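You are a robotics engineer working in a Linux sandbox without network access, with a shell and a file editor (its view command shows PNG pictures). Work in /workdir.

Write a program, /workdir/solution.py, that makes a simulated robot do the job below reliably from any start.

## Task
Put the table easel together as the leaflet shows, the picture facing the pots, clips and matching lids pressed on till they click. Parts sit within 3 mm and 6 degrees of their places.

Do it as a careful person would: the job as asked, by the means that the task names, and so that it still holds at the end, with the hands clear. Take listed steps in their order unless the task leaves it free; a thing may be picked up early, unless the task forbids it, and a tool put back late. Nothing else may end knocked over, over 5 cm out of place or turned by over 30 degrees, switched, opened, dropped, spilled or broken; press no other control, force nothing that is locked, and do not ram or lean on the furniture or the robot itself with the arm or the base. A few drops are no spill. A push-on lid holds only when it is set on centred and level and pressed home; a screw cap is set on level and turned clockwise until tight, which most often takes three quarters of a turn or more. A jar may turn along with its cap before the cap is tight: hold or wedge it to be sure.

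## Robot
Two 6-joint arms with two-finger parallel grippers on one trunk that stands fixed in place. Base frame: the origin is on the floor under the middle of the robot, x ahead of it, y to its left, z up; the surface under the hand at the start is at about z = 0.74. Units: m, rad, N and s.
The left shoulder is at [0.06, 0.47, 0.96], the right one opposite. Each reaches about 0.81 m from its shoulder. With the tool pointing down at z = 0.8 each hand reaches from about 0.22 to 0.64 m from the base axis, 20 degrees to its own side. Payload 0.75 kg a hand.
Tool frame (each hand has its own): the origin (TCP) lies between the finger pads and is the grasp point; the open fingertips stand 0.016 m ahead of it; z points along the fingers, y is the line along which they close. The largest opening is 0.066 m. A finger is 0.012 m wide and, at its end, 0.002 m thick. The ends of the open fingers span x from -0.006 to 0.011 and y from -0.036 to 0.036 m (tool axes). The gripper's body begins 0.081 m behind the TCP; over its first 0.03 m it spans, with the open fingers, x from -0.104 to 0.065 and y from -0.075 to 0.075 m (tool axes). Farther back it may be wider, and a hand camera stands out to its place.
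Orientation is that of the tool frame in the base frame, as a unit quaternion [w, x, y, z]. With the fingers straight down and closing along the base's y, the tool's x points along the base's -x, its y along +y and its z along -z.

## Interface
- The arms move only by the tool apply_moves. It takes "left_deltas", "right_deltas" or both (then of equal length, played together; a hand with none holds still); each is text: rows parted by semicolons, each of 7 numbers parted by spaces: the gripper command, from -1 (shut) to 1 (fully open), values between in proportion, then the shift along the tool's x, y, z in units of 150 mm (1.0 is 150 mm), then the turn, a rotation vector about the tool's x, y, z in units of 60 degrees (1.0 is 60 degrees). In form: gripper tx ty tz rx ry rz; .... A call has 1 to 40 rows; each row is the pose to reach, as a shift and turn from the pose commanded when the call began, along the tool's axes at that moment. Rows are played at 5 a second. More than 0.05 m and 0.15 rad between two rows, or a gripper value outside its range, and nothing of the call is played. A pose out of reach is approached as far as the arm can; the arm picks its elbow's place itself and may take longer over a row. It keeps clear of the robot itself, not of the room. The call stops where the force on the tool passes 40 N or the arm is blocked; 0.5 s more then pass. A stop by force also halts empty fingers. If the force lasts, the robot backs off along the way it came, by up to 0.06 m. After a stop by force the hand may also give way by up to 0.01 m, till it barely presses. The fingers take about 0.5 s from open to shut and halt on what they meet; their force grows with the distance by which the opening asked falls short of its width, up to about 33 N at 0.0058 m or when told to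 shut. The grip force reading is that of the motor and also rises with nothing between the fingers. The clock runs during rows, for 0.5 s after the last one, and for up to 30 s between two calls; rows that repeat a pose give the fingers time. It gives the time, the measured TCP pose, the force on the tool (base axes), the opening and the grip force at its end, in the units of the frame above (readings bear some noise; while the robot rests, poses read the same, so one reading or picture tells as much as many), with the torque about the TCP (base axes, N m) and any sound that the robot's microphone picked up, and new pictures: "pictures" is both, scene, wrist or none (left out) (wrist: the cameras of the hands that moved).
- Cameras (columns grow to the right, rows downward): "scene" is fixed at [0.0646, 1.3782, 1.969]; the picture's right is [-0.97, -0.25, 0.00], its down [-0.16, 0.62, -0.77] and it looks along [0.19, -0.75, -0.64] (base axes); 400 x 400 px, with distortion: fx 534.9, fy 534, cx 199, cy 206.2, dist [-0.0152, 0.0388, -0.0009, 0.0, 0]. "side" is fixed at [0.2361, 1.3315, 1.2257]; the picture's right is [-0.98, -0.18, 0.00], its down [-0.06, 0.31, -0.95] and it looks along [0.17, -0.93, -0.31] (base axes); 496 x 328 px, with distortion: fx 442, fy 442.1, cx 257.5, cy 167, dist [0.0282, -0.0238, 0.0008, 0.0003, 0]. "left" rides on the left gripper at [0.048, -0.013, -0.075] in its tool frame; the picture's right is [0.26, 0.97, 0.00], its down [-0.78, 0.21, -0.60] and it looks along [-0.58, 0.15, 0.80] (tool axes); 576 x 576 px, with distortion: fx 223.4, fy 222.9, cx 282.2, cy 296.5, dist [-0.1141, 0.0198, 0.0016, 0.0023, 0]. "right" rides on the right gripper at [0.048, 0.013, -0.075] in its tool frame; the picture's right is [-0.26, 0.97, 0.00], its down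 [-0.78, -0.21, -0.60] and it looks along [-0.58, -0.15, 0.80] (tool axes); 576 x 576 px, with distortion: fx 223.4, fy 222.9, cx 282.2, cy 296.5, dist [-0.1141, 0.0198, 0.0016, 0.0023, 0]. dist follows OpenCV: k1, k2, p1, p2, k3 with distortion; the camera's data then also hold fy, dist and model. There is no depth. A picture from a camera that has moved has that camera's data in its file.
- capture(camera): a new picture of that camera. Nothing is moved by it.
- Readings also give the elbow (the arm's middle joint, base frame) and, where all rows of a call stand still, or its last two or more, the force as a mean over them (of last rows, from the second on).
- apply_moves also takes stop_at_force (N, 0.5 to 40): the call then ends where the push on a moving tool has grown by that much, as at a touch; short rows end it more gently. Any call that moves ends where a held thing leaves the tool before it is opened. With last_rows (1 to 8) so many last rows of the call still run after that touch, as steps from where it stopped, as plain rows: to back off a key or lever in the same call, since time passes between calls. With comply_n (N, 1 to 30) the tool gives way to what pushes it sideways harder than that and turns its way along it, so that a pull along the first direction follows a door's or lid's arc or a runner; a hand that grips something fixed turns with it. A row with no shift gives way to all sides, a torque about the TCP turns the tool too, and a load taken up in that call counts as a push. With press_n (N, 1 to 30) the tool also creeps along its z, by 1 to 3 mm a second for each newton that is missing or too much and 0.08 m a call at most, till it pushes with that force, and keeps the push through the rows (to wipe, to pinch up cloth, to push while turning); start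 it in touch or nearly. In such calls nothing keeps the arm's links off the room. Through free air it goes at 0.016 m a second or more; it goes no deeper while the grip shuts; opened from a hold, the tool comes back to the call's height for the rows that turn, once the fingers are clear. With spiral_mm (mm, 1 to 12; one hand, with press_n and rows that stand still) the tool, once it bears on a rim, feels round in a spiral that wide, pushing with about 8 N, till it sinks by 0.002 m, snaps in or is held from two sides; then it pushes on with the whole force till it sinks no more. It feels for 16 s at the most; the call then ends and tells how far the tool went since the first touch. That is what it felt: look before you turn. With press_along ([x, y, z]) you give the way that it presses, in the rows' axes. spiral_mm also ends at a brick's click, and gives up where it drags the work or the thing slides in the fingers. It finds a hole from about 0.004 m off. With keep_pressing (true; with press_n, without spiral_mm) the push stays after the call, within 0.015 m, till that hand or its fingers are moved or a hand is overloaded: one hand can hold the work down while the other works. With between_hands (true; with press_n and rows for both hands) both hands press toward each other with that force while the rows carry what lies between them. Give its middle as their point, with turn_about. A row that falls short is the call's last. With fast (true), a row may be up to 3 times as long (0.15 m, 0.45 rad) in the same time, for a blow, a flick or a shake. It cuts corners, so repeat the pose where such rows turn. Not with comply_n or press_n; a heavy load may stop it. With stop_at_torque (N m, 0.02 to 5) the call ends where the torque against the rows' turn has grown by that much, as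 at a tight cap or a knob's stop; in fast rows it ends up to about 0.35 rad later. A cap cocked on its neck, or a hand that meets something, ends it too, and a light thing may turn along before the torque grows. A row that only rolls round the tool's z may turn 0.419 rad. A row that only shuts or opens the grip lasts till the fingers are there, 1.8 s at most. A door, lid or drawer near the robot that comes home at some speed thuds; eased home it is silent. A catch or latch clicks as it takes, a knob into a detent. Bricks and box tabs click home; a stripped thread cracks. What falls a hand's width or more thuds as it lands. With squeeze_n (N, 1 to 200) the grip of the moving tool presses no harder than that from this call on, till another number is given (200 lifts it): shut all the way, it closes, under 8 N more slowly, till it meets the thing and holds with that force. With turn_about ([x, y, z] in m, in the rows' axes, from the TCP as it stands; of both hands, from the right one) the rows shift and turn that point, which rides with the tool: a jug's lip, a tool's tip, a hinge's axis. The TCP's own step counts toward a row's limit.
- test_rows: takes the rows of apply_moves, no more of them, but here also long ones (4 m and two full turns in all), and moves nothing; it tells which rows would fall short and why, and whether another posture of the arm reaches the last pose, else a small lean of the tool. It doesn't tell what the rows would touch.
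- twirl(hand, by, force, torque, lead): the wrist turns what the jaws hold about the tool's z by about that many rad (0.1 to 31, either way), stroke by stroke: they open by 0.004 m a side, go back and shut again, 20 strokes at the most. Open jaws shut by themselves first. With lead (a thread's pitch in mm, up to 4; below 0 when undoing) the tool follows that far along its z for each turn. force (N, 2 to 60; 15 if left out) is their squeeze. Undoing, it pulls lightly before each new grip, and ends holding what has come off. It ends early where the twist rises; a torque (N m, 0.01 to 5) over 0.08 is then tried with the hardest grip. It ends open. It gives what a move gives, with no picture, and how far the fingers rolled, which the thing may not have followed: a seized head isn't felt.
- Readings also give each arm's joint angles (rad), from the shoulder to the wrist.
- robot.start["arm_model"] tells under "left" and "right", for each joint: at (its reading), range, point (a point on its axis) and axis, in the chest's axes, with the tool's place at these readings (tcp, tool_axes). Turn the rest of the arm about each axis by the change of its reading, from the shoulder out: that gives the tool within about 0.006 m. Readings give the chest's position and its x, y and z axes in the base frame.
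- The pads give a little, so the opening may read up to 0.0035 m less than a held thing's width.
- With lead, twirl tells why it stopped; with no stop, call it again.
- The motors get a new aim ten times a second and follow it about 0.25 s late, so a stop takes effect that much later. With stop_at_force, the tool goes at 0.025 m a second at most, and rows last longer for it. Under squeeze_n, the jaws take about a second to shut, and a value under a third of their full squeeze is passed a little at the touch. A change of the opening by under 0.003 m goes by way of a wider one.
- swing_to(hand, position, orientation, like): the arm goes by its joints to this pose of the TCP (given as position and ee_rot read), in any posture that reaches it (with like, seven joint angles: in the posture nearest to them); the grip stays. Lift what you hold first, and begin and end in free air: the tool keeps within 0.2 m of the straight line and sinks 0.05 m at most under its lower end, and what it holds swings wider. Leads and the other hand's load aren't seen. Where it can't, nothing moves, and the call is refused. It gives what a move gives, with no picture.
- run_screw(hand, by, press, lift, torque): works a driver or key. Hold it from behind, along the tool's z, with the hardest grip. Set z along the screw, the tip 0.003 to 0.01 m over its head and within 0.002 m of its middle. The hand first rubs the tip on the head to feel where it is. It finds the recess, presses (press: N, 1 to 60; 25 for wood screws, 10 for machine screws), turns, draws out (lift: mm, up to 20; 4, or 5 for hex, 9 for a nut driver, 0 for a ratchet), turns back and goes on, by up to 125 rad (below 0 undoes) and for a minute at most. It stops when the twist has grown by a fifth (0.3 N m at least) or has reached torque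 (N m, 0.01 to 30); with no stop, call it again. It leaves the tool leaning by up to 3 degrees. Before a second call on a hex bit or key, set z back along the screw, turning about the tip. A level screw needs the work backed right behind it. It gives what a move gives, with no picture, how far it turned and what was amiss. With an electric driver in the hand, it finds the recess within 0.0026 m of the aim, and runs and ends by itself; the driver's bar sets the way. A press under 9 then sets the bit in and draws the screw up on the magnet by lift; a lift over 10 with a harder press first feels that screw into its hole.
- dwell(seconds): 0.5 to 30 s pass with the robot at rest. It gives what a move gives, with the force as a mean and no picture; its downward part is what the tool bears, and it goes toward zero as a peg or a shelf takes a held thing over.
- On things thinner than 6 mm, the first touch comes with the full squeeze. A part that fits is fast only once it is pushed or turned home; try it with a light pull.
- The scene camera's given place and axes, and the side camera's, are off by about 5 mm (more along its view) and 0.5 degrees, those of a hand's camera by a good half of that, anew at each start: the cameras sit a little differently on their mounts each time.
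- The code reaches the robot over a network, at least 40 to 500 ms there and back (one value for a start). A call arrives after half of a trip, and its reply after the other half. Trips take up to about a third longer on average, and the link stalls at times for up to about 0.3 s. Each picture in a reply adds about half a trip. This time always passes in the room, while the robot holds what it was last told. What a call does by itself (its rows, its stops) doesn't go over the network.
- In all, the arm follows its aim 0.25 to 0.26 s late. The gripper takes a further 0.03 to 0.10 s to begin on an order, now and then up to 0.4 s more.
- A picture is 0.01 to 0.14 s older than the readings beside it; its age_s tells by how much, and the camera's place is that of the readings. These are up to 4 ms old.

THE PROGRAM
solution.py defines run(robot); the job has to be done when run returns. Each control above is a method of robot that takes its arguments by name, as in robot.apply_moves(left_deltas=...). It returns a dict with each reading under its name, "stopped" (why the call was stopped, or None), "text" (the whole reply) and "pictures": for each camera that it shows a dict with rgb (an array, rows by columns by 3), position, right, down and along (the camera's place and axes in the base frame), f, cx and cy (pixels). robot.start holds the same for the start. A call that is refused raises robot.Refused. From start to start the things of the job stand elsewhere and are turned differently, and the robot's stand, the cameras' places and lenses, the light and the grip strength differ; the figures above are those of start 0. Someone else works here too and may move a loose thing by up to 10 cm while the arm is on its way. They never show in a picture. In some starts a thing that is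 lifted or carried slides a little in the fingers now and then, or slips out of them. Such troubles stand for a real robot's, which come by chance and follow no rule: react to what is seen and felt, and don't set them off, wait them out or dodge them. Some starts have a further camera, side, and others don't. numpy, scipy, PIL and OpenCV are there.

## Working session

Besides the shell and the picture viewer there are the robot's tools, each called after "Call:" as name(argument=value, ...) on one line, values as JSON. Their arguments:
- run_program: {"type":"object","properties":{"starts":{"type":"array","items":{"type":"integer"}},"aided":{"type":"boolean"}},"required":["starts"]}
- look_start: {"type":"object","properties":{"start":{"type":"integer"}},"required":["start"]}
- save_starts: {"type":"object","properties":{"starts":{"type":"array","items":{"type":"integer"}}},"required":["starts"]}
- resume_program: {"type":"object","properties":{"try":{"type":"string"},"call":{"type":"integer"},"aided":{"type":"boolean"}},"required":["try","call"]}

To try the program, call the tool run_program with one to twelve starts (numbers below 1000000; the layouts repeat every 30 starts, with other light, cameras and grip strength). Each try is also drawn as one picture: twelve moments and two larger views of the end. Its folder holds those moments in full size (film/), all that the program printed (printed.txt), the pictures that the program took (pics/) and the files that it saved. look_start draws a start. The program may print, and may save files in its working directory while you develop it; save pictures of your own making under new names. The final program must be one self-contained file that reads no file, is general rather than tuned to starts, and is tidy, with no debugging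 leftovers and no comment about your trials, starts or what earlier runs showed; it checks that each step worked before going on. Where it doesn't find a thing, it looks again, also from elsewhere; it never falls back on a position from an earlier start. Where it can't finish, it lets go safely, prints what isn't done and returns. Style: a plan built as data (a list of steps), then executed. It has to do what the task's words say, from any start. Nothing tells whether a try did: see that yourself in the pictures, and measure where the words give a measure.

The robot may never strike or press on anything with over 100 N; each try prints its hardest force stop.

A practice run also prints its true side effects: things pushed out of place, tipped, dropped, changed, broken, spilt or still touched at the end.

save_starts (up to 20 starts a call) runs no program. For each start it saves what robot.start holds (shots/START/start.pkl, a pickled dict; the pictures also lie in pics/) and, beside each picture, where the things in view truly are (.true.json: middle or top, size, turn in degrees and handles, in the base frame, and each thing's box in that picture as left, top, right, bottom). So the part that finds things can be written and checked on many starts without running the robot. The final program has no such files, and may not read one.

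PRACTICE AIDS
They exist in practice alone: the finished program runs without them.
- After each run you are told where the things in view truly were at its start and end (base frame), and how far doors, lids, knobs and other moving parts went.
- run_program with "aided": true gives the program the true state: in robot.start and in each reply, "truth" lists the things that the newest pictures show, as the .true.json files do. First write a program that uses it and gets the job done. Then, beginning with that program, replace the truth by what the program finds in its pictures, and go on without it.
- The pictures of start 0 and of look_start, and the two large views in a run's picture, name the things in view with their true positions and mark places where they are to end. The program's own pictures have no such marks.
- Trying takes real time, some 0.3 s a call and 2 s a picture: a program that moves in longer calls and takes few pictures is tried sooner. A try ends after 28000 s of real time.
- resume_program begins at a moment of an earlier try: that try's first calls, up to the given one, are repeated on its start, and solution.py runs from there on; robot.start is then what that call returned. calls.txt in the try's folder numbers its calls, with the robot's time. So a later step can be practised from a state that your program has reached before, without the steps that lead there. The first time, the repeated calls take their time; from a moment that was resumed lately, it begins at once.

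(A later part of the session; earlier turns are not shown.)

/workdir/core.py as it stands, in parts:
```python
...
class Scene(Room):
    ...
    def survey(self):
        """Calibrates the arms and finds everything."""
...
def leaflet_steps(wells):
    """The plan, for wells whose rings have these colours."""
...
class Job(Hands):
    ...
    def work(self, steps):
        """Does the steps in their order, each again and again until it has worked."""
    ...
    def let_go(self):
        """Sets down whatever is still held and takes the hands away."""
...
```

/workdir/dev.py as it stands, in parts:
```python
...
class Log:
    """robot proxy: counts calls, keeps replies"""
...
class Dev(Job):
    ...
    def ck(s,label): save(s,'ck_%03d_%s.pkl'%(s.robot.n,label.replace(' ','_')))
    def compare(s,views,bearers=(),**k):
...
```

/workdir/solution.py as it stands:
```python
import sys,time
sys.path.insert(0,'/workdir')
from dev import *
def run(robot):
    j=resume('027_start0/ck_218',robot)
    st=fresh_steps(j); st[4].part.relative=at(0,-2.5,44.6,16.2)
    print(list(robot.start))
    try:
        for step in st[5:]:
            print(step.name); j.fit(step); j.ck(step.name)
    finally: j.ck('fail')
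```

```bash
cd /workdir && cat src/k_relay.py src/l_job.py; cat dev.py paper.py build.py
```

```text
# ---------------------------------------------------------------- choosing arm and grip

OUTLINE = np.array([(3, 0, 5, 10), (2, 0, -20, 24), (0, 0, -52, 36), (0, -48, -92, 32), (0, 48, -92, 32), (0, 0, -110, 42), (0, 0, -160, 42),
                    (50, 0, -93, 28), (-82, 0, -113, 32)]) * MM  # a few balls round the gripper


@dataclass(eq=False)
class Station:
    """A pose at which a thing is taken or left, with what each hold costs there and under which variant."""
    T: np.ndarray
    costs: np.ndarray
    variants: np.ndarray
    aloft: bool = False


class Relay:
    """Finds the cheapest chain of holds that brings a thing to a goal. A hold is an arm with one of the kind's grips.

    From one hold to the next, the thing is set on the table or handed over in the air."""

    def __init__(self, hands, kind, whim=0):
        self.hands, self.kind = hands, kind
        self.holds = list(itertools.product(hands.arms, range(len(kind.grips))))
        pinches = apply(kind.grips, PINCH[None])[:, 0] - kind.shape.middle
        effort = 12 * norm(pinches[:, :2], axis=1) + 6 * pinches[:, 2] + 0.6 * kind.grips[:, 2, 2]
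        self.efforts = 1 + np.tile(effort - effort.min(), 2) + whim * RANDOM.random(len(self.holds))

    def station(self, without, T, rise, askew=False, aloft=False):
        merits = np.hstack([self.hands.holds(arm, self.kind, T, rise, self.hands.solids(*without), askew=askew) for arm in self.hands.arms])
        tilts = np.arccos(self.kind.variants[:len(merits), 2, 2].clip(-1, 1))
        costs = np.where(merits > 0, 1.5 * np.exp(-merits.clip(0) / 0.004), np.inf) + 5 * tilts[:, None]
        return Station(T, costs.min(0), costs.argmin(0), aloft)

    def start(self, thing):
        if thing.carrier is None:
            return self.station([thing], thing.T, way_out(thing), askew=True)
        held = np.array([hold == (thing.carrier, thing.carrier.grip) for hold in self.holds])
        return Station(thing.T, np.where(held, 0, np.inf), held * 0)

    def on_table(self, thing, count, shun=()):
        """Stations at free places, drawn by chance."""
        poses = pose(RANDOM.uniform((0.22, -0.55, TABLE), (0.64, 0.55, TABLE), (1500, 3)), np.outer(RANDOM.uniform(0, 2 * np.pi, 1500), Z))
        points = apply(poses, self.kind.skin)
        room = clearance(points, 0, [*self.hands.solids(thing)[1:], *shun], 0.045)
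        merits = room - 0.06 * apart(poses, thing.T)[0] + 0.03 * RANDOM.random(len(poses))
        usable = np.flatnonzero((room > 0.015) & self.hands.on_table(points).all(1))
        return [self.station([thing], poses[k], way_out(thing)) for k in usable[np.argsort(-merits[usable])[:count]]]

    def in_air(self, thing, count):
        poses = pose(RANDOM.uniform((0.3, -0.1, 0.95), (0.5, 0.1, 1.15), (count, 3)), Rotation.random(count, RANDOM).as_rotvec())
        poses = poses @ pose(-self.kind.shape.middle)
        room = clearance(apply(poses, self.kind.skin), 0, self.hands.solids(thing))
        return [self.station([thing], T, Z * 0, aloft=True) for T in poses[room > 0.03]]

    def clash(self, first, second):
        """Which of these holds cannot be had at once: those of one arm, and those whose hands would meet."""
        count = len(self.kind.grips)
        centres = [apply(self.kind.grips[holds % count], OUTLINE[:, :3]) for holds in (first, second)]
        gaps = norm(centres[0][:, None, :, None] - centres[1][:, None], axis=-1) - OUTLINE[:, 3] - OUTLINE[:, 3:]
        return (gaps.min((2, 3)) < 0.025) | (first[:, None] // count == second // count)

    def chain(self, start, goals, stations):
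        """The cost of the best chain, its first hold, and the station to which that leads with the hold that follows."""
        costs = np.array([goal.costs for goal in goals]) + self.efforts
        costs, sequels = costs.min(0), [(goals[k], None) for k in costs.argmin(0)]
        for _ in range(3):
            remaining = costs.copy()
            for station in stations:
                first, second = np.flatnonzero(station.costs < np.inf), np.flatnonzero(station.costs + remaining < np.inf)
                if len(second):
                    onward = np.tile((station.costs + remaining)[second], (len(first), 1))
                    if station.aloft:
                        onward = np.where(self.clash(first, second), np.inf, onward + 1)
                    for hold, cost, then in zip(first, (station.costs + self.efforts)[first] + onward.min(1), second[onward.argmin(1)]):
                        if cost < costs[hold]:
                            costs[hold], sequels[hold] = cost, (station, then)
        hold = (start.costs + costs).argmin()
        return (start.costs + costs)[hold], hold, *sequels[hold]

    def plan(self, things, goals):
        """The first leg of the best way for one of the things to one of the goals."""
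        starts, stations = [self.start(thing) for thing in things], [[] for _ in things]
        for patience in (3.5, 5, 6.5, 8, 10, np.inf):
            chains = [self.chain(start, goals, own) for start, own in zip(starts, stations)]
            best = np.argmin([cost - 3 * (start.T[2, 2] < 0.5) for start, (cost, *_) in zip(starts, chains)])
            cost, hold, station, then = chains[best]
            if cost < patience:
                return Leg(things[best], *self.holds[hold], starts[best].variants[hold], station.T @ self.kind.symmetries[station.variants[hold]],
                           then is None, self.holds[then][1] if station.aloft else None)
            for thing, start, own in zip(things, starts, stations):
                if start.costs.min() < np.inf and min(goal.costs.min() for goal in goals) < np.inf:
                    own += self.on_table(thing, 12) if self.kind not in (SIDE, PICTURE) else []
                    own += self.in_air(thing, 20) if self.kind in (SIDE, PICTURE, RAIL) and patience > 4 else []
        raise Stuck(f'no hand can bring the {self.kind.name} there')


class Stuck(Trouble):
    """As things stand, there is no way to go on."""


@dataclass
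class Leg:
    """One carry: the thing, the hold and variant by which it is taken, and the pose to which it is brought."""
    thing: Thing
    arm: Arm
    grip: int
    variant: int
    T: np.ndarray
    last: bool
    other_grip: int  # by which the other hand takes the thing over, if it does
# ---------------------------------------------------------------- the job

def between_poses(poses, count):
    """A smooth way along some poses."""
    track = np.c_[poses[:, :2, 3], np.unwrap(yaw_of(poses))]
    fine = np.array([np.interp(np.linspace(0, len(poses) - 1, count), np.arange(len(poses)), column) for column in track.T]).T
    mirrored = np.vstack([2 * fine[0] - fine[:0:-1], fine, 2 * fine[-1] - fine[-2::-1]])
    x, y, yaw = gaussian_filter1d(mirrored, 0.7 * count / len(poses), axis=0)[count - 1:2 * count - 1].T
    return pose(np.c_[x, y, np.full(count, TABLE)], np.outer(yaw, Z))


class Job(Hands):
    """Carries the plan out."""

    def __init__(self, robot):
        super().__init__(robot)
        self.stubborn, self.setbacks = set(), 0

    def slide_base(self, way):
        """Pinches the base and slides it as far along a way as one grip allows."""
        way, solids, options = between_poses(way, 2 * len(way) - 1), self.solids(self.base), []
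        for arm in self.arms:
            merits = np.array([self.holds(arm, BASE, T, Z * 0, solids)[0] for T in way])
            worst = np.minimum.accumulate(merits)
            worth = (worst > 0.002).sum(0) + np.where(worst > 0.002, worst, 1).min(0) * 100 * (worst[0] > 0.002) + 3 * -BASE.grips[:, 2, 2]
            number = worth.argmax()
            options.append((worth[number], arm.side, arm, number, (worst[:, number] > 0.002).sum()))
        _, _, arm, number, count = max(options)
        if count < 2:
            raise Trouble('no hand can slide the base')
        self.park(self.other(arm))
        self.grasp(arm, self.base, number)
        arm.follow(arm.solve(way[1:count] @ inv(self.base.relative)))
        self.release(arm)
        self.base.T = pose(np.r_[self.base.T[:2, 3], TABLE], Z * yaw_of(self.base.T))
        if self.compare([self.look(arm)], sd=spread(8, 5))[self.base] < 0.6:
            raise Lost(self.base, 'is not where it was slid to')

    def place_base(self, steps):
        """Slides the base to where the arms can do the steps, first clearing its way."""
        for _ in range(10):
            way, obstacles = Sites(self, steps).best()
            print('  base', self.base.T[:2, 3].round(2), round(yaw_of(self.base.T) / DEG), '->', way[-1][:2, 3].round(2), round(yaw_of(way[-1]) / DEG), [t.kind.name for t in obstacles])  # DEV
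            if len(way) == 1:
                return
            for thing in obstacles:
                self.put_aside(thing, [solid for T in way for solid in self.base.boxes(T)])
            if not set(obstacles) & self.stubborn:
                self.slide_base(way)

    def put_aside(self, thing, shun):
        """Sets a thing down elsewhere, clear of some solids; if that can't be done, it counts as stubborn."""
        relay = Relay(self, thing.kind)
        try:
            for _ in range(3):
                leg = relay.plan([thing], relay.on_table(thing, 30, shun) or [relay.start(thing)])
                self.carry_out(leg)
                if leg.last:
                    return self.set_down(leg.arm, leg.T)
        except Stuck:
            self.stubborn.add(thing)

    def carry_out(self, leg):
        """Takes the thing and, unless this is the last leg, brings it to its station."""
        print('  leg', leg.thing.kind.name, leg.thing.T[:3, 3].round(2), leg.arm.name, (apply(leg.thing.kind.grips[leg.grip], PINCH[None])[0] / MM).round(), 'lean %.0f' % (np.arccos(-leg.thing.kind.grips[leg.grip][2, 2]) / DEG), 'variant', leg.variant, leg.T[:3, 3].round(2), leg.last, leg.other_grip)  # DEV
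        if not leg.arm.load:
            self.grasp(leg.arm, leg.thing, leg.grip, leg.variant)
            self.lift(leg.arm, way_out(leg.thing))
        if leg.other_grip is not None:
            self.hand_over(leg.arm, leg.T, leg.other_grip)
        elif not leg.last:
            self.set_down(leg.arm, leg.T)

    def fit(self, step, whim=0):
        """Brings a part to its place, over as many legs as it takes."""
        for _ in range(5):
            relay, T = Relay(self, step.kind, whim), self.base.T @ step.give() @ step.entry
            things = self.held() or [thing for thing in self.all(step.kind) if thing.carrier is None]
            if not things:
                raise Lost(Thing(step.kind, T), 'is nowhere to be seen')
            goal = relay.station(things, T, way_in(step, T))
            goal.costs += np.where(np.tile(step.kind.fitting, 2), [3 * step.failed_holds.count(hold) for hold in relay.holds], np.inf)
            leg = relay.plan(things, [goal])
            self.carry_out(leg)
            if leg.last:
                return Insertion(self, leg.arm, step, step.entry @ inv(T) @ leg.T).run()
        raise Trouble(f'the {step.name} does not get to its place')

    def mend(self, step, whim=0):
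        """Takes hold again of a part that is in, to set it right."""
        relay, part = Relay(self, step.kind, whim), step.part
        station = relay.station([part], part.T, Z * 0.004)
        costs = np.where(np.tile(step.kind.fitting, 2), station.costs + relay.efforts, np.inf)
        if costs.min() == np.inf:
            raise Trouble(f'the {step.name} cannot be set right')
        arm, grip = relay.holds[costs.argmin()]
        self.grasp(arm, part, grip, station.variants[costs.argmin()])
        entries = step.place @ step.kind.symmetries
        Insertion(self, arm, step, entries[apart(entries, inv(self.base.T) @ part.T)[1].argmin()]).mend()

    def verify(self, steps):
        """Measures, from where the hands are, how some steps' parts lie, and notes which are in their places."""
        parts = [step.part for step in steps]
        quality = self.compare([self.look(arm) for arm in self.arms], parts)
        print('    left', *[(step.error() / spread(1, 1)).round(1) for step in steps], np.round(list(quality.values()), 2))  # DEV
        step = steps[-1]
        if quality[step.part] < 0.45:
            raise Lost(step.part, 'is not in its place')
        step.done = step.within(5, 10) if step.clicks else step.within(2.4, 4.5)

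    def held(self):
        return [arm.load for arm in self.arms if arm.load][:1]

    def recover(self, trouble, steps):
        """Gets the hands clear after something went wrong, and finds out again where things are if need be."""
        try:
            for arm in self.arms:
                self.check_grip(arm)
        except Lost as lost:
            trouble = lost
        for arm in self.arms:
            self.back_off(arm)
        if isinstance(trouble, Lost):
            self.search(trouble.thing, steps)
        elif isinstance(trouble, Stuck):
            self.place_base([step for step in steps if not step.done])

    def search(self, lost, steps):
        """Looks over the whole table again."""
        place = apply(lost.T, lost.kind.shape.middle)[0] / MM
        self.unknown = [box(place[0], place[0], place[1], place[1], 0, 760 + min(lost.kind.shape.high[2] / MM, 160), 150)]
        for step in steps:
            if step.part is lost:
                step.part.ride(None)
                step.part, step.done = None, False
        views = self.sweep()
        self.unknown = []
        self.take_stock(views)

    def work(self, steps):
        """Does the steps in their order, each again and again until it has worked."""
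        tasks = [(self.place_base, steps), *[(self.do, step) for step in steps]]
        for task, subject in tasks:
            for self.setbacks in range(8):
                try:
                    task(subject)
                    break
                except (Trouble, self.robot.Refused) as trouble:
                    print(trouble)
                    self.ck('trouble')  # DEV
                    try:
                        self.recover(trouble, steps)
                    except (Trouble, self.robot.Refused) as more:
                        print(more)
            else:
                return

    def do(self, step):
        print(step.name)  # DEV
        if step.part is None:
            self.fit(step, 0.5 * self.setbacks)
        elif step.within(8, 12):
            self.mend(step, 0.5 * self.setbacks)
        else:
            raise Lost(step.part, 'is far from its place')
        if not step.done:
            raise Trouble(f'the {step.name} is not quite in its place')
        self.ck(step.name)  # DEV

    def let_go(self):
        """Sets down whatever is still held and takes the hands away."""
        for arm in self.arms:
            try:
                if arm.load:
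                    relay = Relay(self, arm.load.kind)
                    leg = relay.plan([arm.load], relay.on_table(arm.load, 40))
                    self.set_down(arm, leg.T)
                self.park(arm)
            except (Trouble, self.robot.Refused) as trouble:
                print(trouble)


def run(robot):
    job = Job(robot)
    job.survey()
    steps = job.steps = leaflet_steps(job.wells)
    job.work(steps)
    job.let_go()
    print('not done:', [step.name for step in steps if not step.done])
"""development helpers: saving / restoring the program's state"""
import pickle,types,core,numpy as np
from core import *
KINDS={k.name:k for k in [BASE,SIDE,RAIL,PICTURE,CLIP,BLOCK,REST,LEAFLET,*POTS.values(),*LIDS.values()]}
class P(pickle.Pickler):
    def __init__(s,f,robot): super().__init__(f); s.robot=robot
    def persistent_id(s,o):
        if isinstance(o,Kind): return 'k'+o.name
        if o is s.robot: return 'robot'
class U(pickle.Unpickler):
    def __init__(s,f,robot): super().__init__(f); s.robot=robot
    def persistent_load(s,i): return s.robot if i=='robot' else KINDS[i[1:]]
def save(job,name):
    with open(name,'wb') as f: P(f,job.robot).dump(job)
def restore(name,robot=None,cls=None):
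    job=U(open(name,'rb'),robot or types.SimpleNamespace()).load()
    if cls: job.__class__=cls
    return job
def view_of(job,png,width=.0659,other_q=None):
    import json
    P=json.load(open(png[:-4]+'.json')); P['rgb']=cv2.imread(png)[...,::-1].copy(); arm=job.arms['left' in png.split('/')[-1]]; o=job.other(arm)
    v=View(P); v.arm=arm; v.q=arm.joints(arm.given_camera(P)@inv(arm.given_mount)); v.hands=[(arm,v.q,width),(o,o.q if other_q is None else other_q,o.width)]
    return arm.place(v)
def views_of(job,d):
    import glob
    return [view_of(job,f) for f in sorted(glob.glob(d+'/pics/*.png')) if '/000_' not in f]

class Log:
    """robot proxy: counts calls, keeps replies"""
    def __init__(s,robot,n=0): s.robot,s.n,s.start,s.Refused,s.rows=robot,n,robot.start,robot.Refused,[]
    def __getattr__(s,name):
        f=getattr(s.robot,name)
        def g(**k):
            r=f(**k); s.n+=1; s.last=r
            if name!='capture' and (r.get('stopped') or 'heard' in r['text'] or 'sound' in r['text']): print('   #%d'%s.n,name,'stopped:',r.get('stopped'),[l for l in r['text'].split('\n') if 'sound' in l or 'heard' in l])
            return r
        return g
def fmt(t): return '[%5.1f %5.1f %5.1f |%5.1f %5.1f %5.1f]'%(*(t[:3]/MM),*(t[3:]/DEG))
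def overlay(job,views,name,things=None,w=576):
    from off import draw
    ims=[]
    for v in views:
        im=np.ascontiguousarray(255*(v.rgb[...,::-1]/255.)**.8).astype(np.uint8); k=w/576; im=cv2.resize(im,None,fx=k,fy=k,interpolation=cv2.INTER_CUBIC)
        for t in things or job.things:
            for u in v.outline(t.kind.shape,t.T,job.blockers(t),4)[1]: cv2.circle(im,tuple(np.round(((u+.5)*k-.5)*4).astype(int)),3,(255,0,255),-1,cv2.LINE_AA,2)
        ims.append(im)
    cv2.imwrite(name,np.hstack(ims))
class Dev(Job):
    verbose=True
    def ck(s,label): save(s,'ck_%03d_%s.pkl'%(s.robot.n,label.replace(' ','_')))
    def compare(s,views,bearers=(),**k):
        ts=[s.base,*bearers,*[a.load for a in s.arms if a.load]]; b={t:t.relative.copy() for t in ts}; tr={v.arm:v.arm.T for v in views}
        if s.verbose: save_views(s,views,'cmp_%03d.pkl'%s.robot.n)
        q=super().compare(views,bearers,**k)
        if s.verbose: overlay(s,views,'o_%03d.jpg'%s.robot.n)
        if s.verbose>1:
            print('  #%d compare'%s.robot.n,*['%s%s'%(a.name[0],fmt(twist_to(T,a.T))) for a,T in tr.items()])
            for t in ts: print('      %-10s q %.2f'%(t.kind.name,q[t]),fmt(twist_to(b[t],t.relative)))
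        return q
    def confirm(s,thing,views,sd):
        T=thing.T; r=super().confirm(thing,views,sd)
        if s.verbose and len(views)==1:
            print('  #%d confirm'%s.robot.n,thing.kind.name,r,fmt(twist_to(T,thing.T))); overlay(s,views,'o_%03d.jpg'%s.robot.n)
        return r
def save_views(job,views,name):
    job._views=[(copy.copy(v),cv2.imencode('.png',v.rgb)[1]) for v in views]
    for v,_ in job._views: v.rgb=v.free=None
    save(job,name); del job._views
def load_views(name):
    job=restore(name,cls=Job); V=[]
    for v,png in job._views:
        v.rgb=cv2.imdecode(png,1); v.free=np.ones(v.rgb.shape[:2],np.uint8); V.append(v.arm.place(v))
    return job,V
def resume(path,robot,cls=None):
    import glob,os
    f=glob.glob('/workdir/runs/'+path+'*')[0]; job=restore(f,Log(robot,int(os.path.basename(f).split('_')[1])),cls or Dev)
    for a in job.arms:
        if not hasattr(a,'drift'): a.drift=np.zeros(6)
        a.clicks=0
    return job
def zoom(job,views,things,name='/workdir/v/a.png',w=560,pad=14,show=None):
    ims=[]
    for v in views:
        P=np.vstack([v.outline(t.kind.shape,t.T,job.blockers(t),3)[1] for t in things]+[np.zeros((0,2))])
        if not len(P): continue
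        lo=np.maximum(P.min(0)-pad,0).astype(int); s=int((P.max(0)+pad-lo).max()); k=w/s
        im=cv2.resize(np.ascontiguousarray(255*(v.rgb[lo[1]:lo[1]+s,lo[0]:lo[0]+s,::-1]/255.)**.7).astype(np.uint8),None,fx=k,fy=k,interpolation=cv2.INTER_CUBIC)
        for t in show or job.things:
            for u in v.outline(t.kind.shape,t.T,job.blockers(t),4)[1]: cv2.circle(im,tuple(np.round(((u-lo+.5)*k-.5)*4).astype(int)),4,(255,0,255),-1,cv2.LINE_AA,2)
        ims.append(im)
    from mont import mont
    mont(ims,name,min(len(ims),3))

def fresh_steps(job):
    old=job.steps; job.steps=leaflet_steps(job.wells)
    for a,b in zip(old,job.steps): b.part=a.part
    return job.steps
"""dry run of the planning on saved scenes: no robot, no pictures"""
from dev import *
import sys,time,core
ROUTES='-r' in sys.argv
class PaperArm(Arm):
    def follow(s,path,tendency=0,lead=0): s.q=path[-1].copy(); s.clicks=1
    def fingers(s,opening,**k): s.opening=min(opening,OPEN); s.width=opening or s.want-.001
    def settle(s): pass
class Paper(Job):
    def ck(s,l): pass
    def look(s,arm): return None
    def confirm(s,*a): return True
    def inspect(s,arm): pass
    def compare(s,views,bearers=(),sd=None): return {t:1 for t in s.things}
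    def grasp(s,arm,thing,number,variant=0):
        arm.want=thing.kind.widths[number]; arm.width=min(arm.want+thing.kind.gapes[variant],OPEN); super().grasp(arm,thing,number,variant)
    def route(s,arm,goal): return super().route(arm,goal) if ROUTES else np.array([arm.q,goal])
    def viewpoints(s,*a,**k): return super().viewpoints(*a,**k) if ROUTES else []
    def search(s,lost,steps): pass
Insertion.say=lambda *a:None
for n in [a for a in sys.argv[1:] if a[0]!='-']:
    t=time.time(); print('=====',n)
    j=restore(f'scenes/{n}.pkl' if n.isdigit() else n,cls=Paper); j.robot.Refused=KeyError; j.stubborn=set(); j.setbacks=0
    for a in j.arms: a.__class__=PaperArm; a.clicks=0; a.drift=np.zeros(6)
    steps=leaflet_steps(j.wells); j.work(steps); print('#####',n,'not done',[s.name for s in steps if not s.done],'%.0fs'%(time.time()-t),flush=True)
import glob,sys
def source(skip=()): return ''.join(open(f).read() for f in sorted(glob.glob('/workdir/src/*.py')) if not any(s in f for s in skip))
if __name__=='__main__':
    open('/workdir/core.py','w').write(source())
    if len(sys.argv)>1: open('/workdir/solution.py','w').write(source().rstrip()+'\n')
```

```bash
cd /workdir && export OMP_NUM_THREADS=1 OPENBLAS_NUM_THREADS=1 && python3 build.py && (timeout 560 python3 paper.py $(seq 0 2 29) > o1.txt 2>&1 & timeout 560 python3 paper.py $(seq 1 2 29) > o2.txt 2>&1; wait); grep -h '#####\|Error' o1.txt o2.txt
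```

```text
##### 0 not done [] 11s
##### 2 not done ['lower rail', 'picture', 'left clip', 'right clip', 'yellow pot', 'red pot', 'brown pot', 'yellow lid', 'red lid', 'brown lid'] 31s
##### 4 not done [] 10s
##### 6 not done [] 20s
##### 8 not done [] 15s
##### 10 not done ['red pot', 'brown pot', 'yellow lid', 'red lid', 'brown lid'] 25s
##### 12 not done [] 17s
##### 14 not done [] 19s
##### 16 not done ['lower rail', 'picture', 'left clip', 'right clip', 'yellow pot', 'red pot', 'brown pot', 'yellow lid', 'red lid', 'brown lid'] 30s
##### 18 not done ['lower rail', 'picture', 'left clip', 'right clip', 'yellow pot', 'red pot', 'brown pot', 'yellow lid', 'red lid', 'brown lid'] 32s
##### 20 not done [] 26s
##### 22 not done [] 17s
##### 24 not done [] 16s
##### 26 not done ['lower rail', 'picture', 'left clip', 'right clip', 'yellow pot', 'red pot', 'brown pot', 'yellow lid', 'red lid', 'brown lid'] 29s
##### 28 not done [] 10s
##### 1 not done [] 12s
##### 3 not done [] 22s
##### 5 not done [] 10s
##### 7 not done [] 30s
##### 9 not done [] 11s
##### 11 not done [] 15s
##### 13 not done [] 15s
##### 15 not done [] 12s
##### 17 not done [] 18s
##### 19 not done [] 18s
##### 21 not done [] 38s
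##### 23 not done ['red pot', 'brown pot', 'yellow lid', 'red lid', 'brown lid'] 21s
##### 25 not done [] 11s
##### 27 not done [] 17s
##### 29 not done [] 13s
```

```bash
cd /workdir && cat > devrun.py <<'EOF'
import sys; sys.path.insert(0,'/workdir')
from dev import *
import traceback,time
def run(robot):
    job=Dev(Log(robot))
    try:
        job.survey()
        steps=job.steps=leaflet_steps(job.wells)
        job.ck('survey')
        job.work(steps)
        job.let_go()
        print('not done:',[s.name for s in steps if not s.done],'calls',job.robot.n,'cpu %.0f'%time.process_time())
    except Exception:
        print(traceback.format_exc()); job.ck('crash')
EOF
cp devrun.py solution.py; df -h /workdir | tail -1; du -sh runs; grep -A40 '===== 2$' o1.txt | cut -c1-170 | head -40
```

```text
/dev/vda        252G  2.3G   79G   3% /
725M	runs
===== 2
  base [ 0.6  -0.04] -101 -> [ 0.44 -0.02] -11 ['clip', 'yellow lid']
  leg clip [0.38 0.04 0.74] left [ 0.  0. 20.] lean 0 variant 1 [0.37 0.23 0.74] True None
  leg yellow lid [ 0.43 -0.1   0.74] right [0. 0. 8.] lean 0 variant 7 [ 0.37 -0.22  0.74] True None
  base [ 0.44 -0.02] -11 -> [ 0.44 -0.02] -11 []
left side
  leg side [ 0.59 -0.34  0.76] right [ 0. 13. 50.] lean 30 variant 0 [0.36 0.02 0.75] True None
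    left [ 0.  0.  0. -0.  0. -0.] [1 1 1 1 1 1 1 1 1 1 1 1 1 1 1 1 1]
right side
  leg side [ 0.57 -0.28  0.76] right [  0.  14. 120.] lean 40 variant 0 [ 0.54 -0.01  0.75] True None
    left [ 0.  0. -0.  0. -0. -0.] [1 1 1 1 1 1 1 1 1 1 1 1 1 1 1 1 1]
top rail
  leg rail [0.47 0.34 0.74] left [ 0.  0. 20.] lean 20 variant 0 [0.46 0.04 0.88] True None
    left [ 0.  0.  0. -0.  0. -0.] [ 0.  0. -0.  0. -0. -0.] [ 0.  0.  0.  0.  0. -0.] [1 1 1 1 1 1 1 1 1 1 1 1 1 1 1 1 1]
lower rail
no hand can bring the rail there
  base [ 0.44 -0.02] -11 -> [ 0.44 -0.02] 9 []
  base [ 0.44 -0.02] 9 -> [ 0.44 -0.02] 9 []
lower rail
no hand can bring the rail there
  base [ 0.44 -0.02] 9 -> [ 0.44 -0.02] 9 []
lower rail
no hand can bring the rail there
  base [ 0.44 -0.02] 9 -> [ 0.44 -0.02] 9 []
lower rail
no hand can bring the rail there
  base [ 0.44 -0.02] 9 -> [ 0.44 -0.02] 9 []
lower rail
no hand can bring the rail there
  base [ 0.44 -0.02] 9 -> [ 0.44 -0.02] 9 []
lower rail
no hand can bring the rail there
  base [ 0.44 -0.02] 9 -> [ 0.44 -0.02] 9 []
lower rail
no hand can bring the rail there
  base [ 0.44 -0.02] 9 -> [ 0.44 -0.02] 9 []
lower rail
no hand can bring the rail there
  base [ 0.44 -0.02] 9 -> [ 0.44 -0.02] 9 []
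##### 2 not done ['lower rail', 'picture', 'left clip', 'right clip', 'yellow pot', 'red pot', 'brown pot', 'yellow lid', 'red lid', 'brown lid'] 31s
```

Call:
run_program(starts=[1,5,9,25])

```text
start 1: the program ran to its end; ended at 165 s after 74 calls; force stops 0; side effects: ea side1 is still touched; picture: runs/029_start1/film.png
truly, at the start (base frame, m): easel base middle [0.511, 0.129, 0.75], turned -7.0 degrees; green easel side middle [0.676, -0.102, 0.833], turned -83.0 degrees; green easel side middle [0.685, -0.172, 0.833], turned -83.0 degrees; orange cross rail middle [0.52, 0.433, 0.771], turned -90.0 degrees; orange cross rail middle [0.468, 0.433, 0.771], turned -90.0 degrees; picture board middle [0.572, 0.433, 0.828], turned -90.0 degrees; yellow paint pot middle [0.426, -0.071, 0.762], turned 140.0 degrees; red paint pot middle [0.538, -0.035, 0.762], turned -142.0 degrees; brown paint pot middle [0.389, -0.205, 0.762], turned -90.0 degrees; black picture clip middle [0.652, 0.279, 0.755], turned 6.0 degrees; black picture clip middle [0.34, 0.345, 0.755], turned -109.0 degrees; yellow pot lid middle [0.355, -0.033, 0.746], turned 86.0 degrees; red pot lid middle [0.456, -0.211, 0.746], turned 125.0 degrees; brown pot lid middle [0.496, -0.326, 0.746], turned -82.0 degrees; slotted rest middle [0.52, 0.433, 0.753], turned -90.0 degrees; slotted block middle [0.692, -0.136, 0.755], turned -83.0 degrees
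truly, at the end (base frame, m): easel base middle [0.454, 0.092, 0.75], turned -26.0 degrees; green easel side middle [0.676, -0.102, 0.833], turned -83.0 degrees; green easel side middle [0.384, 0.156, 0.844], turned -26.0 degrees; orange cross rail middle [0.52, 0.433, 0.771], turned -90.0 degrees; orange cross rail middle [0.468, 0.433, 0.771], turned -90.0 degrees; picture board middle [0.572, 0.433, 0.828], turned -90.0 degrees; yellow paint pot middle [0.426, -0.071, 0.762], turned 140.0 degrees; red paint pot middle [0.558, -0.188, 0.762], turned 146.0 degrees; brown paint pot middle [0.389, -0.205, 0.762], turned -90.0 degrees; black picture clip middle [0.652, 0.279, 0.755], turned 6.0 degrees; black picture clip middle [0.34, 0.345, 0.755], turned -109.0 degrees; yellow pot lid middle [0.355, -0.033, 0.746], turned 86.0 degrees; red pot lid middle [0.456, -0.211, 0.746], turned 125.0 degrees; brown pot lid middle [0.496, -0.326, 0.746], turned -82.0 degrees; slotted rest middle [0.52, 0.433, 0.753], turned -90.0 degrees; slotted block middle [0.691, -0.136, 0.755], turned -83.0 degrees
  base [0.51 0.13] -7 -> [0.45 0.09] -27 ['red pot']
  leg red pot [ 0.54 -0.04  0.74] right [ 0.  0. 25.] lean 30 variant 15 [ 0.55 -0.19  0.74] True None
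  #36 confirm red pot True [  0.1   0.2  -0.4 | -0.8   1.2  -0.1]
  #38 confirm red pot True [ -0.1  -0.1   0.4 | -0.3   0.2  -0.1]
  #49 confirm red pot True [  1.8   0.7  -0.6 |  0.8   0.6   0.1]
  #52 confirm base True [  0.8   0.0   0.1 | -0.2   0.1  -0.1]
  #54 confirm base True [  0.1   0.1   0.2 | -0.0  -0.1   0.0]
  base [0.45 0.09] -26 -> [0.45 0.09] -26 []
left side
  leg side [ 0.68 -0.18  0.76] right [  0.  14. 120.] lean 50 variant 0 [0.39 0.15 0.75] True None
  #62 confirm side True [ -0.3  -0.2   0.8 |  0.1  -0.1   0.1]
  #64 confirm side True [  0.4  -0.1  -0.5 | -0.0  -0.4  -0.0]
Traceback (most recent call last):
  File "solution.py", line 10, in run
    job.work(steps)
    ~~~~~~~~^^^^^^^
  File "/workdir/core.py", line 2097, in work
    task(subject)
    ~~~~^^^^^^^^^
  File "/workdir/core.py", line 2112, in do
    self.fit(step, 0.5 * self.setbacks)
    ~~~~~~~~^^^^^^^^^^^^^^^^^^^^^^^^^^^
  File "/workdir/core.py", line 2037, in fit
    return Insertion(self, leg.arm, step, step.entry @ inv(T) @ leg.T).run()
           ~~~~~~~~~~~~~~~~~~~~~~~~~~~~~~~~~~~~~~~~~~~~~~~~~~~~~~~~~~~~~~~^^
  File "/workdir/core.py", line 1828, in run
    if self.enter() and self.seat():
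       ~~~~~~~~~~^^
  File "/workdir/core.py", line 1782, in enter
    self.look()
    ~~~~~~~~~^^
  File "/workdir/core.py", line 1760, in look
    quality = job.compare([job.look(self.arm), job.look(self.observer)], self.bearers, sd)
TypeError: Dev.compare() takes from 2 to 3 positional arguments but 4 were given

start 5: the program ran to its end; ended at 126 s after 58 calls; force stops 0; side effects: ea side0 is still touched; picture: runs/029_start5/film.png
truly, at the start (base frame, m): easel base middle [0.37, 0.073, 0.75], turned -102.0 degrees; green easel side middle [0.442, -0.203, 0.833], turned -89.0 degrees; green easel side middle [0.444, -0.273, 0.833], turned -89.0 degrees; orange cross rail middle [0.354, 0.383, 0.757], turned 97.0 degrees; orange cross rail middle [0.613, 0.156, 0.757], turned 88.0 degrees; picture board middle [0.511, 0.368, 0.828], turned -75.0 degrees; yellow paint pot middle [0.552, 0.057, 0.762], turned -102.0 degrees; red paint pot middle [0.31, -0.13, 0.762], turned -25.0 degrees; brown paint pot middle [0.244, -0.147, 0.762], turned -77.0 degrees; black picture clip middle [0.294, 0.276, 0.755], turned -42.0 degrees; black picture clip middle [0.259, 0.409, 0.755], turned 54.0 degrees; yellow pot lid middle [0.363, -0.358, 0.746], turned 120.0 degrees; red pot lid middle [0.394, -0.471, 0.746], turned -138.0 degrees; brown pot lid middle [0.275, -0.23, 0.746], turned -124.0 degrees; slotted rest middle [0.461, 0.354, 0.753], turned -75.0 degrees; slotted block middle [0.454, -0.237, 0.755], turned -89.0 degrees
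truly, at the end (base frame, m): easel base middle [0.369, 0.03, 0.75], turned -43.0 degrees; green easel side middle [0.323, 0.115, 0.852], turned -43.0 degrees; green easel side middle [0.444, -0.273, 0.833], turned -89.0 degrees; orange cross rail middle [0.354, 0.383, 0.757], turned 97.0 degrees; orange cross rail middle [0.613, 0.156, 0.757], turned 88.0 degrees; picture board middle [0.511, 0.368, 0.828], turned -75.0 degrees; yellow paint pot middle [0.552, 0.057, 0.762], turned -102.0 degrees; red paint pot middle [0.31, -0.13, 0.762], turned -25.0 degrees; brown paint pot middle [0.244, -0.147, 0.762], turned -77.0 degrees; black picture clip middle [0.294, 0.276, 0.755], turned -42.0 degrees; black picture clip middle [0.259, 0.409, 0.755], turned 54.0 degrees; yellow pot lid middle [0.363, -0.358, 0.746], turned 120.0 degrees; red pot lid middle [0.394, -0.471, 0.746], turned -138.0 degrees; brown pot lid middle [0.275, -0.23, 0.746], turned -124.0 degrees; slotted rest middle [0.461, 0.354, 0.753], turned -75.0 degrees; slotted block middle [0.454, -0.237, 0.755], turned -89.0 degrees
  base [0.37 0.07] -102 -> [0.37 0.03] -42 []
  #36 confirm base True [  0.6   0.2   0.4 | -0.0  -0.1  -0.0]
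  #38 confirm base True [ -0.0   0.0   0.1 |  0.0  -0.1  -0.0]
  base [0.37 0.03] -44 -> [0.37 0.03] -44 []
left side
  leg side [ 0.44 -0.21  0.76] right [ 0. 13. 50.] lean 30 variant 0 [0.33 0.11 0.75] True None
  #46 confirm side True [ -0.9  -0.7   0.2 |  0.1   0.6   0.0]
  #48 confirm side True [  0.1   0.0   0.3 | -0.0  -0.3  -0.1]
Traceback (most recent call last):
  File "solution.py", line 10, in run
    job.work(steps)
    ~~~~~~~~^^^^^^^
  File "/workdir/core.py", line 2097, in work
    task(subject)
    ~~~~^^^^^^^^^
  File "/workdir/core.py", line 2112, in do
    self.fit(step, 0.5 * self.setbacks)
    ~~~~~~~~^^^^^^^^^^^^^^^^^^^^^^^^^^^
  File "/workdir/core.py", line 2037, in fit
    return Insertion(self, leg.arm, step, step.entry @ inv(T) @ leg.T).run()
           ~~~~~~~~~~~~~~~~~~~~~~~~~~~~~~~~~~~~~~~~~~~~~~~~~~~~~~~~~~~~~~~^^
  File "/workdir/core.py", line 1828, in run
    if self.enter() and self.seat():
       ~~~~~~~~~~^^
  File "/workdir/core.py", line 1782, in enter
    self.look()
    ~~~~~~~~~^^
  File "/workdir/core.py", line 1760, in look
    quality = job.compare([job.look(self.arm), job.look(self.observer)], self.bearers, sd)
TypeError: Dev.compare() takes from 2 to 3 positional arguments but 4 were given

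start 9: the program ran to its end; ended at 145 s after 73 calls; force stops 0; side effects: ea side0 is still touched; picture: runs/029_start9/film.png
truly, at the start (base frame, m): easel base middle [0.49, 0.068, 0.75], turned -92.0 degrees; green easel side middle [0.495, -0.194, 0.833], turned -89.0 degrees; green easel side middle [0.496, -0.264, 0.833], turned -89.0 degrees; orange cross rail middle [0.58, 0.332, 0.757], turned 93.0 degrees; orange cross rail middle [0.342, 0.237, 0.757], turned -178.0 degrees; picture board middle [0.491, 0.356, 0.828], turned -91.0 degrees; yellow paint pot middle [0.342, -0.187, 0.762], turned 105.0 degrees; red paint pot middle [0.4, -0.114, 0.762], turned 42.0 degrees; brown paint pot middle [0.712, -0.231, 0.762], turned -128.0 degrees; black picture clip middle [0.302, 0.305, 0.755], turned -55.0 degrees; black picture clip middle [0.317, 0.076, 0.755], turned 92.0 degrees; yellow pot lid middle [0.262, -0.194, 0.746], turned 99.0 degrees; red pot lid middle [0.287, -0.028, 0.746], turned 168.0 degrees; brown pot lid middle [0.515, -0.365, 0.746], turned 29.0 degrees; slotted rest middle [0.439, 0.357, 0.753], turned -91.0 degrees; slotted block middle [0.507, -0.228, 0.755], turned -89.0 degrees
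truly, at the end (base frame, m): easel base middle [0.433, 0.064, 0.75], turned -24.0 degrees; green easel side middle [0.362, 0.129, 0.85], turned -24.0 degrees; green easel side middle [0.496, -0.264, 0.833], turned -89.0 degrees; orange cross rail middle [0.58, 0.332, 0.757], turned 93.0 degrees; orange cross rail middle [0.342, 0.237, 0.757], turned -178.0 degrees; picture board middle [0.491, 0.356, 0.828], turned -91.0 degrees; yellow paint pot middle [0.342, -0.187, 0.762], turned 105.0 degrees; red paint pot middle [0.4, -0.114, 0.762], turned 42.0 degrees; brown paint pot middle [0.712, -0.231, 0.762], turned -128.0 degrees; black picture clip middle [0.302, 0.305, 0.755], turned -55.0 degrees; black picture clip middle [0.282, 0.172, 0.755], turned -154.0 degrees; yellow pot lid middle [0.262, -0.194, 0.746], turned 99.0 degrees; red pot lid middle [0.287, -0.028, 0.746], turned 168.0 degrees; brown pot lid middle [0.515, -0.365, 0.746], turned 29.0 degrees; slotted rest middle [0.439, 0.357, 0.753], turned -91.0 degrees; slotted block middle [0.507, -0.228, 0.755], turned -89.0 degrees
  base [0.49 0.07] -92 -> [0.43 0.07] -22 ['clip']
  leg clip [0.32 0.08 0.74] left [ 0.  0. 20.] lean 0 variant 0 [0.28 0.17 0.74] True None
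  #36 confirm clip True [ -0.4  -0.1  -0.3 | -0.1   0.5  -0.2]
  #38 confirm clip True [ -0.5   0.4  -0.4 |  0.0   0.8   0.5]
  #49 confirm clip True [  0.2  -0.9  -1.0 |  0.8  -0.2  -0.7]
  #51 confirm base True [  0.8  -0.0   0.5 | -0.2   0.1   0.0]
  #53 confirm base True [ -0.3  -0.4   0.1 | -0.0  -0.0  -0.1]
  base [0.43 0.07] -24 -> [0.43 0.07] -24 []
left side
  leg side [ 0.5  -0.19  0.76] right [ 0. 14. 50.] lean 40 variant 0 [0.36 0.13 0.75] True None
  #61 confirm side True [  0.2  -0.8   0.1 |  0.1  -0.0  -0.0]
  #63 confirm side True [ -0.1  -0.0   0.1 |  0.0   0.1  -0.0]
Traceback (most recent call last):
  File "solution.py", line 10, in run
    job.work(steps)
    ~~~~~~~~^^^^^^^
  File "/workdir/core.py", line 2097, in work
    task(subject)
    ~~~~^^^^^^^^^
  File "/workdir/core.py", line 2112, in do
    self.fit(step, 0.5 * self.setbacks)
    ~~~~~~~~^^^^^^^^^^^^^^^^^^^^^^^^^^^
  File "/workdir/core.py", line 2037, in fit
    return Insertion(self, leg.arm, step, step.entry @ inv(T) @ leg.T).run()
           ~~~~~~~~~~~~~~~~~~~~~~~~~~~~~~~~~~~~~~~~~~~~~~~~~~~~~~~~~~~~~~~^^
  File "/workdir/core.py", line 1828, in run
    if self.enter() and self.seat():
       ~~~~~~~~~~^^
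  File "/workdir/core.py", line 1782, in enter
    self.look()
    ~~~~~~~~~^^
  File "/workdir/core.py", line 1760, in look
    quality = job.compare([job.look(self.arm), job.look(self.observer)], self.bearers, sd)
TypeError: Dev.compare() takes from 2 to 3 positional arguments but 4 were given

start 25: the program ran to its end; ended at 208 s after 97 calls; force stops 0; side effects: ea side0 is still touched; picture: runs/029_start25/film.png
truly, at the start (base frame, m): easel base middle [0.461, 0.061, 0.75], turned -83.0 degrees; green easel side middle [0.543, -0.238, 0.833], turned -102.0 degrees; green easel side middle [0.528, -0.307, 0.833], turned -102.0 degrees; orange cross rail middle [0.521, 0.356, 0.771], turned -100.0 degrees; orange cross rail middle [0.239, 0.116, 0.757], turned 77.0 degrees; picture board middle [0.572, 0.347, 0.828], turned -100.0 degrees; yellow paint pot middle [0.323, -0.421, 0.762], turned 144.0 degrees; red paint pot middle [0.296, -0.264, 0.762], turned 153.0 degrees; brown paint pot middle [0.27, -0.049, 0.762], turned -158.0 degrees; black picture clip middle [0.309, 0.185, 0.755], turned -34.0 degrees; black picture clip middle [0.43, 0.24, 0.755], turned -172.0 degrees; yellow pot lid middle [0.369, -0.297, 0.746], turned 14.0 degrees; red pot lid middle [0.432, -0.398, 0.746], turned -9.0 degrees; brown pot lid middle [0.326, -0.13, 0.746], turned 136.0 degrees; slotted rest middle [0.521, 0.356, 0.753], turned -100.0 degrees; slotted block middle [0.546, -0.275, 0.755], turned -102.0 degrees
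truly, at the end (base frame, m): easel base middle [0.438, 0.065, 0.75], turned -27.0 degrees; green easel side middle [0.37, 0.133, 0.849], turned -27.0 degrees; green easel side middle [0.528, -0.307, 0.833], turned -102.0 degrees; orange cross rail middle [0.521, 0.356, 0.771], turned -100.0 degrees; orange cross rail middle [0.239, 0.116, 0.757], turned 77.0 degrees; picture board middle [0.572, 0.347, 0.828], turned -100.0 degrees; yellow paint pot middle [0.323, -0.421, 0.762], turned 144.0 degrees; red paint pot middle [0.296, -0.264, 0.762], turned 153.0 degrees; brown paint pot middle [0.27, -0.049, 0.762], turned -158.0 degrees; black picture clip middle [0.309, 0.185, 0.755], turned -34.0 degrees; black picture clip middle [0.43, 0.24, 0.755], turned -172.0 degrees; yellow pot lid middle [0.369, -0.297, 0.746], turned 14.0 degrees; red pot lid middle [0.432, -0.398, 0.746], turned -9.0 degrees; brown pot lid middle [0.326, -0.13, 0.746], turned 136.0 degrees; slotted rest middle [0.521, 0.356, 0.753], turned -100.0 degrees; easel leaflet middle [0.756, 0.128, 0.873], turned -87.0 degrees
  base [0.46 0.06] -83 -> [0.42 0.04] -23 []
  #36 confirm base True [  1.1  -0.3   0.5 | -0.1   0.0   0.0]
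  #38 confirm base False [  0.0   0.0   0.0 |  0.0   0.0   0.0]
the base is not in its place
  base [ 0.45 -0.03] -84 -> [0.43 0.07] -24 []
  #76 confirm base True [ -0.1   0.2   0.0 | -0.1   0.0   0.0]
  #78 confirm base True [ -0.4  -0.1   0.3 | -0.0  -0.0  -0.0]
  base [0.44 0.07] -26 -> [0.44 0.07] -26 []
left side
  leg side [ 0.54 -0.24  0.76] right [ 0. 14. 50.] lean 40 variant 0 [0.37 0.13 0.75] True None
  #86 confirm side True [ -0.6  -0.1   0.2 | -0.0   0.1  -0.0]
  #88 confirm side True [  0.2   0.1  -0.1 |  0.0   0.0  -0.0]
Traceback (most recent call last):
  File "solution.py", line 10, in run
    job.work(steps)
    ~~~~~~~~^^^^^^^
  File "/workdir/core.py", line 2097, in work
    task(subject)
    ~~~~^^^^^^^^^
  File "/workdir/core.py", line 2112, in do
    self.fit(step, 0.5 * self.setbacks)
    ~~~~~~~~^^^^^^^^^^^^^^^^^^^^^^^^^^^
  File "/workdir/core.py", line 2037, in fit
    return Insertion(self, leg.arm, step, step.entry @ inv(T) @ leg.T).run()
           ~~~~~~~~~~~~~~~~~~~~~~~~~~~~~~~~~~~~~~~~~~~~~~~~~~~~~~~~~~~~~~~^^
  File "/workdir/core.py", line 1828, in run
    if self.enter() and self.seat():
       ~~~~~~~~~~^^
  File "/workdir/core.py", line 1782, in enter
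    self.look()
    ~~~~~~~~~^^
  File "/workdir/core.py", line 1760, in look
    quality = job.compare([job.look(self.arm), job.look(self.observer)], self.bearers, sd)
TypeError: Dev.compare() takes from 2 to 3 positional arguments but 4 were given
```

```bash
cd /workdir && python3 - <<'EOF'
s=open('dev.py').read()
s=s.replace("def compare(s,views,bearers=(),**k):","def compare(s,views,bearers=(),*a,**k):").replace("q=super().compare(views,bearers,**k)","q=super().compare(views,bearers,*a,**k)")
open('dev.py','w').write(s)
EOF
ls runs/029_start25/ | head -40; sed -n 30,45p runs/029_start25/calls.txt | cut -c1-200; python3 - <<'EOF'
import cv2,numpy as np
a=[cv2.imread('/workdir/runs/029_start25/o_0%d.jpg'%k) for k in (36,38)]
cv2.imwrite('/workdir/v/a.png',np.hstack(a))
EOF
```

```text
calls.txt
ck_034_survey.pkl
ck_039_trouble.pkl
ck_095_hover.pkl
ck_097_crash.pkl
cmp_084.pkl
film
film.png
o_036.jpg
o_038.jpg
o_076.jpg
o_078.jpg
o_084.jpg
o_086.jpg
o_088.jpg
pics
printed.txt
solution.py
30 50.9 s capture
31 53.6 s apply_moves
32 53.9 s capture
33 57.2 s apply_moves
34 57.4 s capture
35 91.1 s apply_moves
36 91.4 s capture
37 93.0 s apply_moves
38 93.3 s capture
39 94.9 s apply_moves
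40 97.4 s apply_moves
41 99.8 s apply_moves
42 103.1 s apply_moves
43 105.7 s apply_moves
44 106.1 s capture
45 110.5 s apply_moves
```

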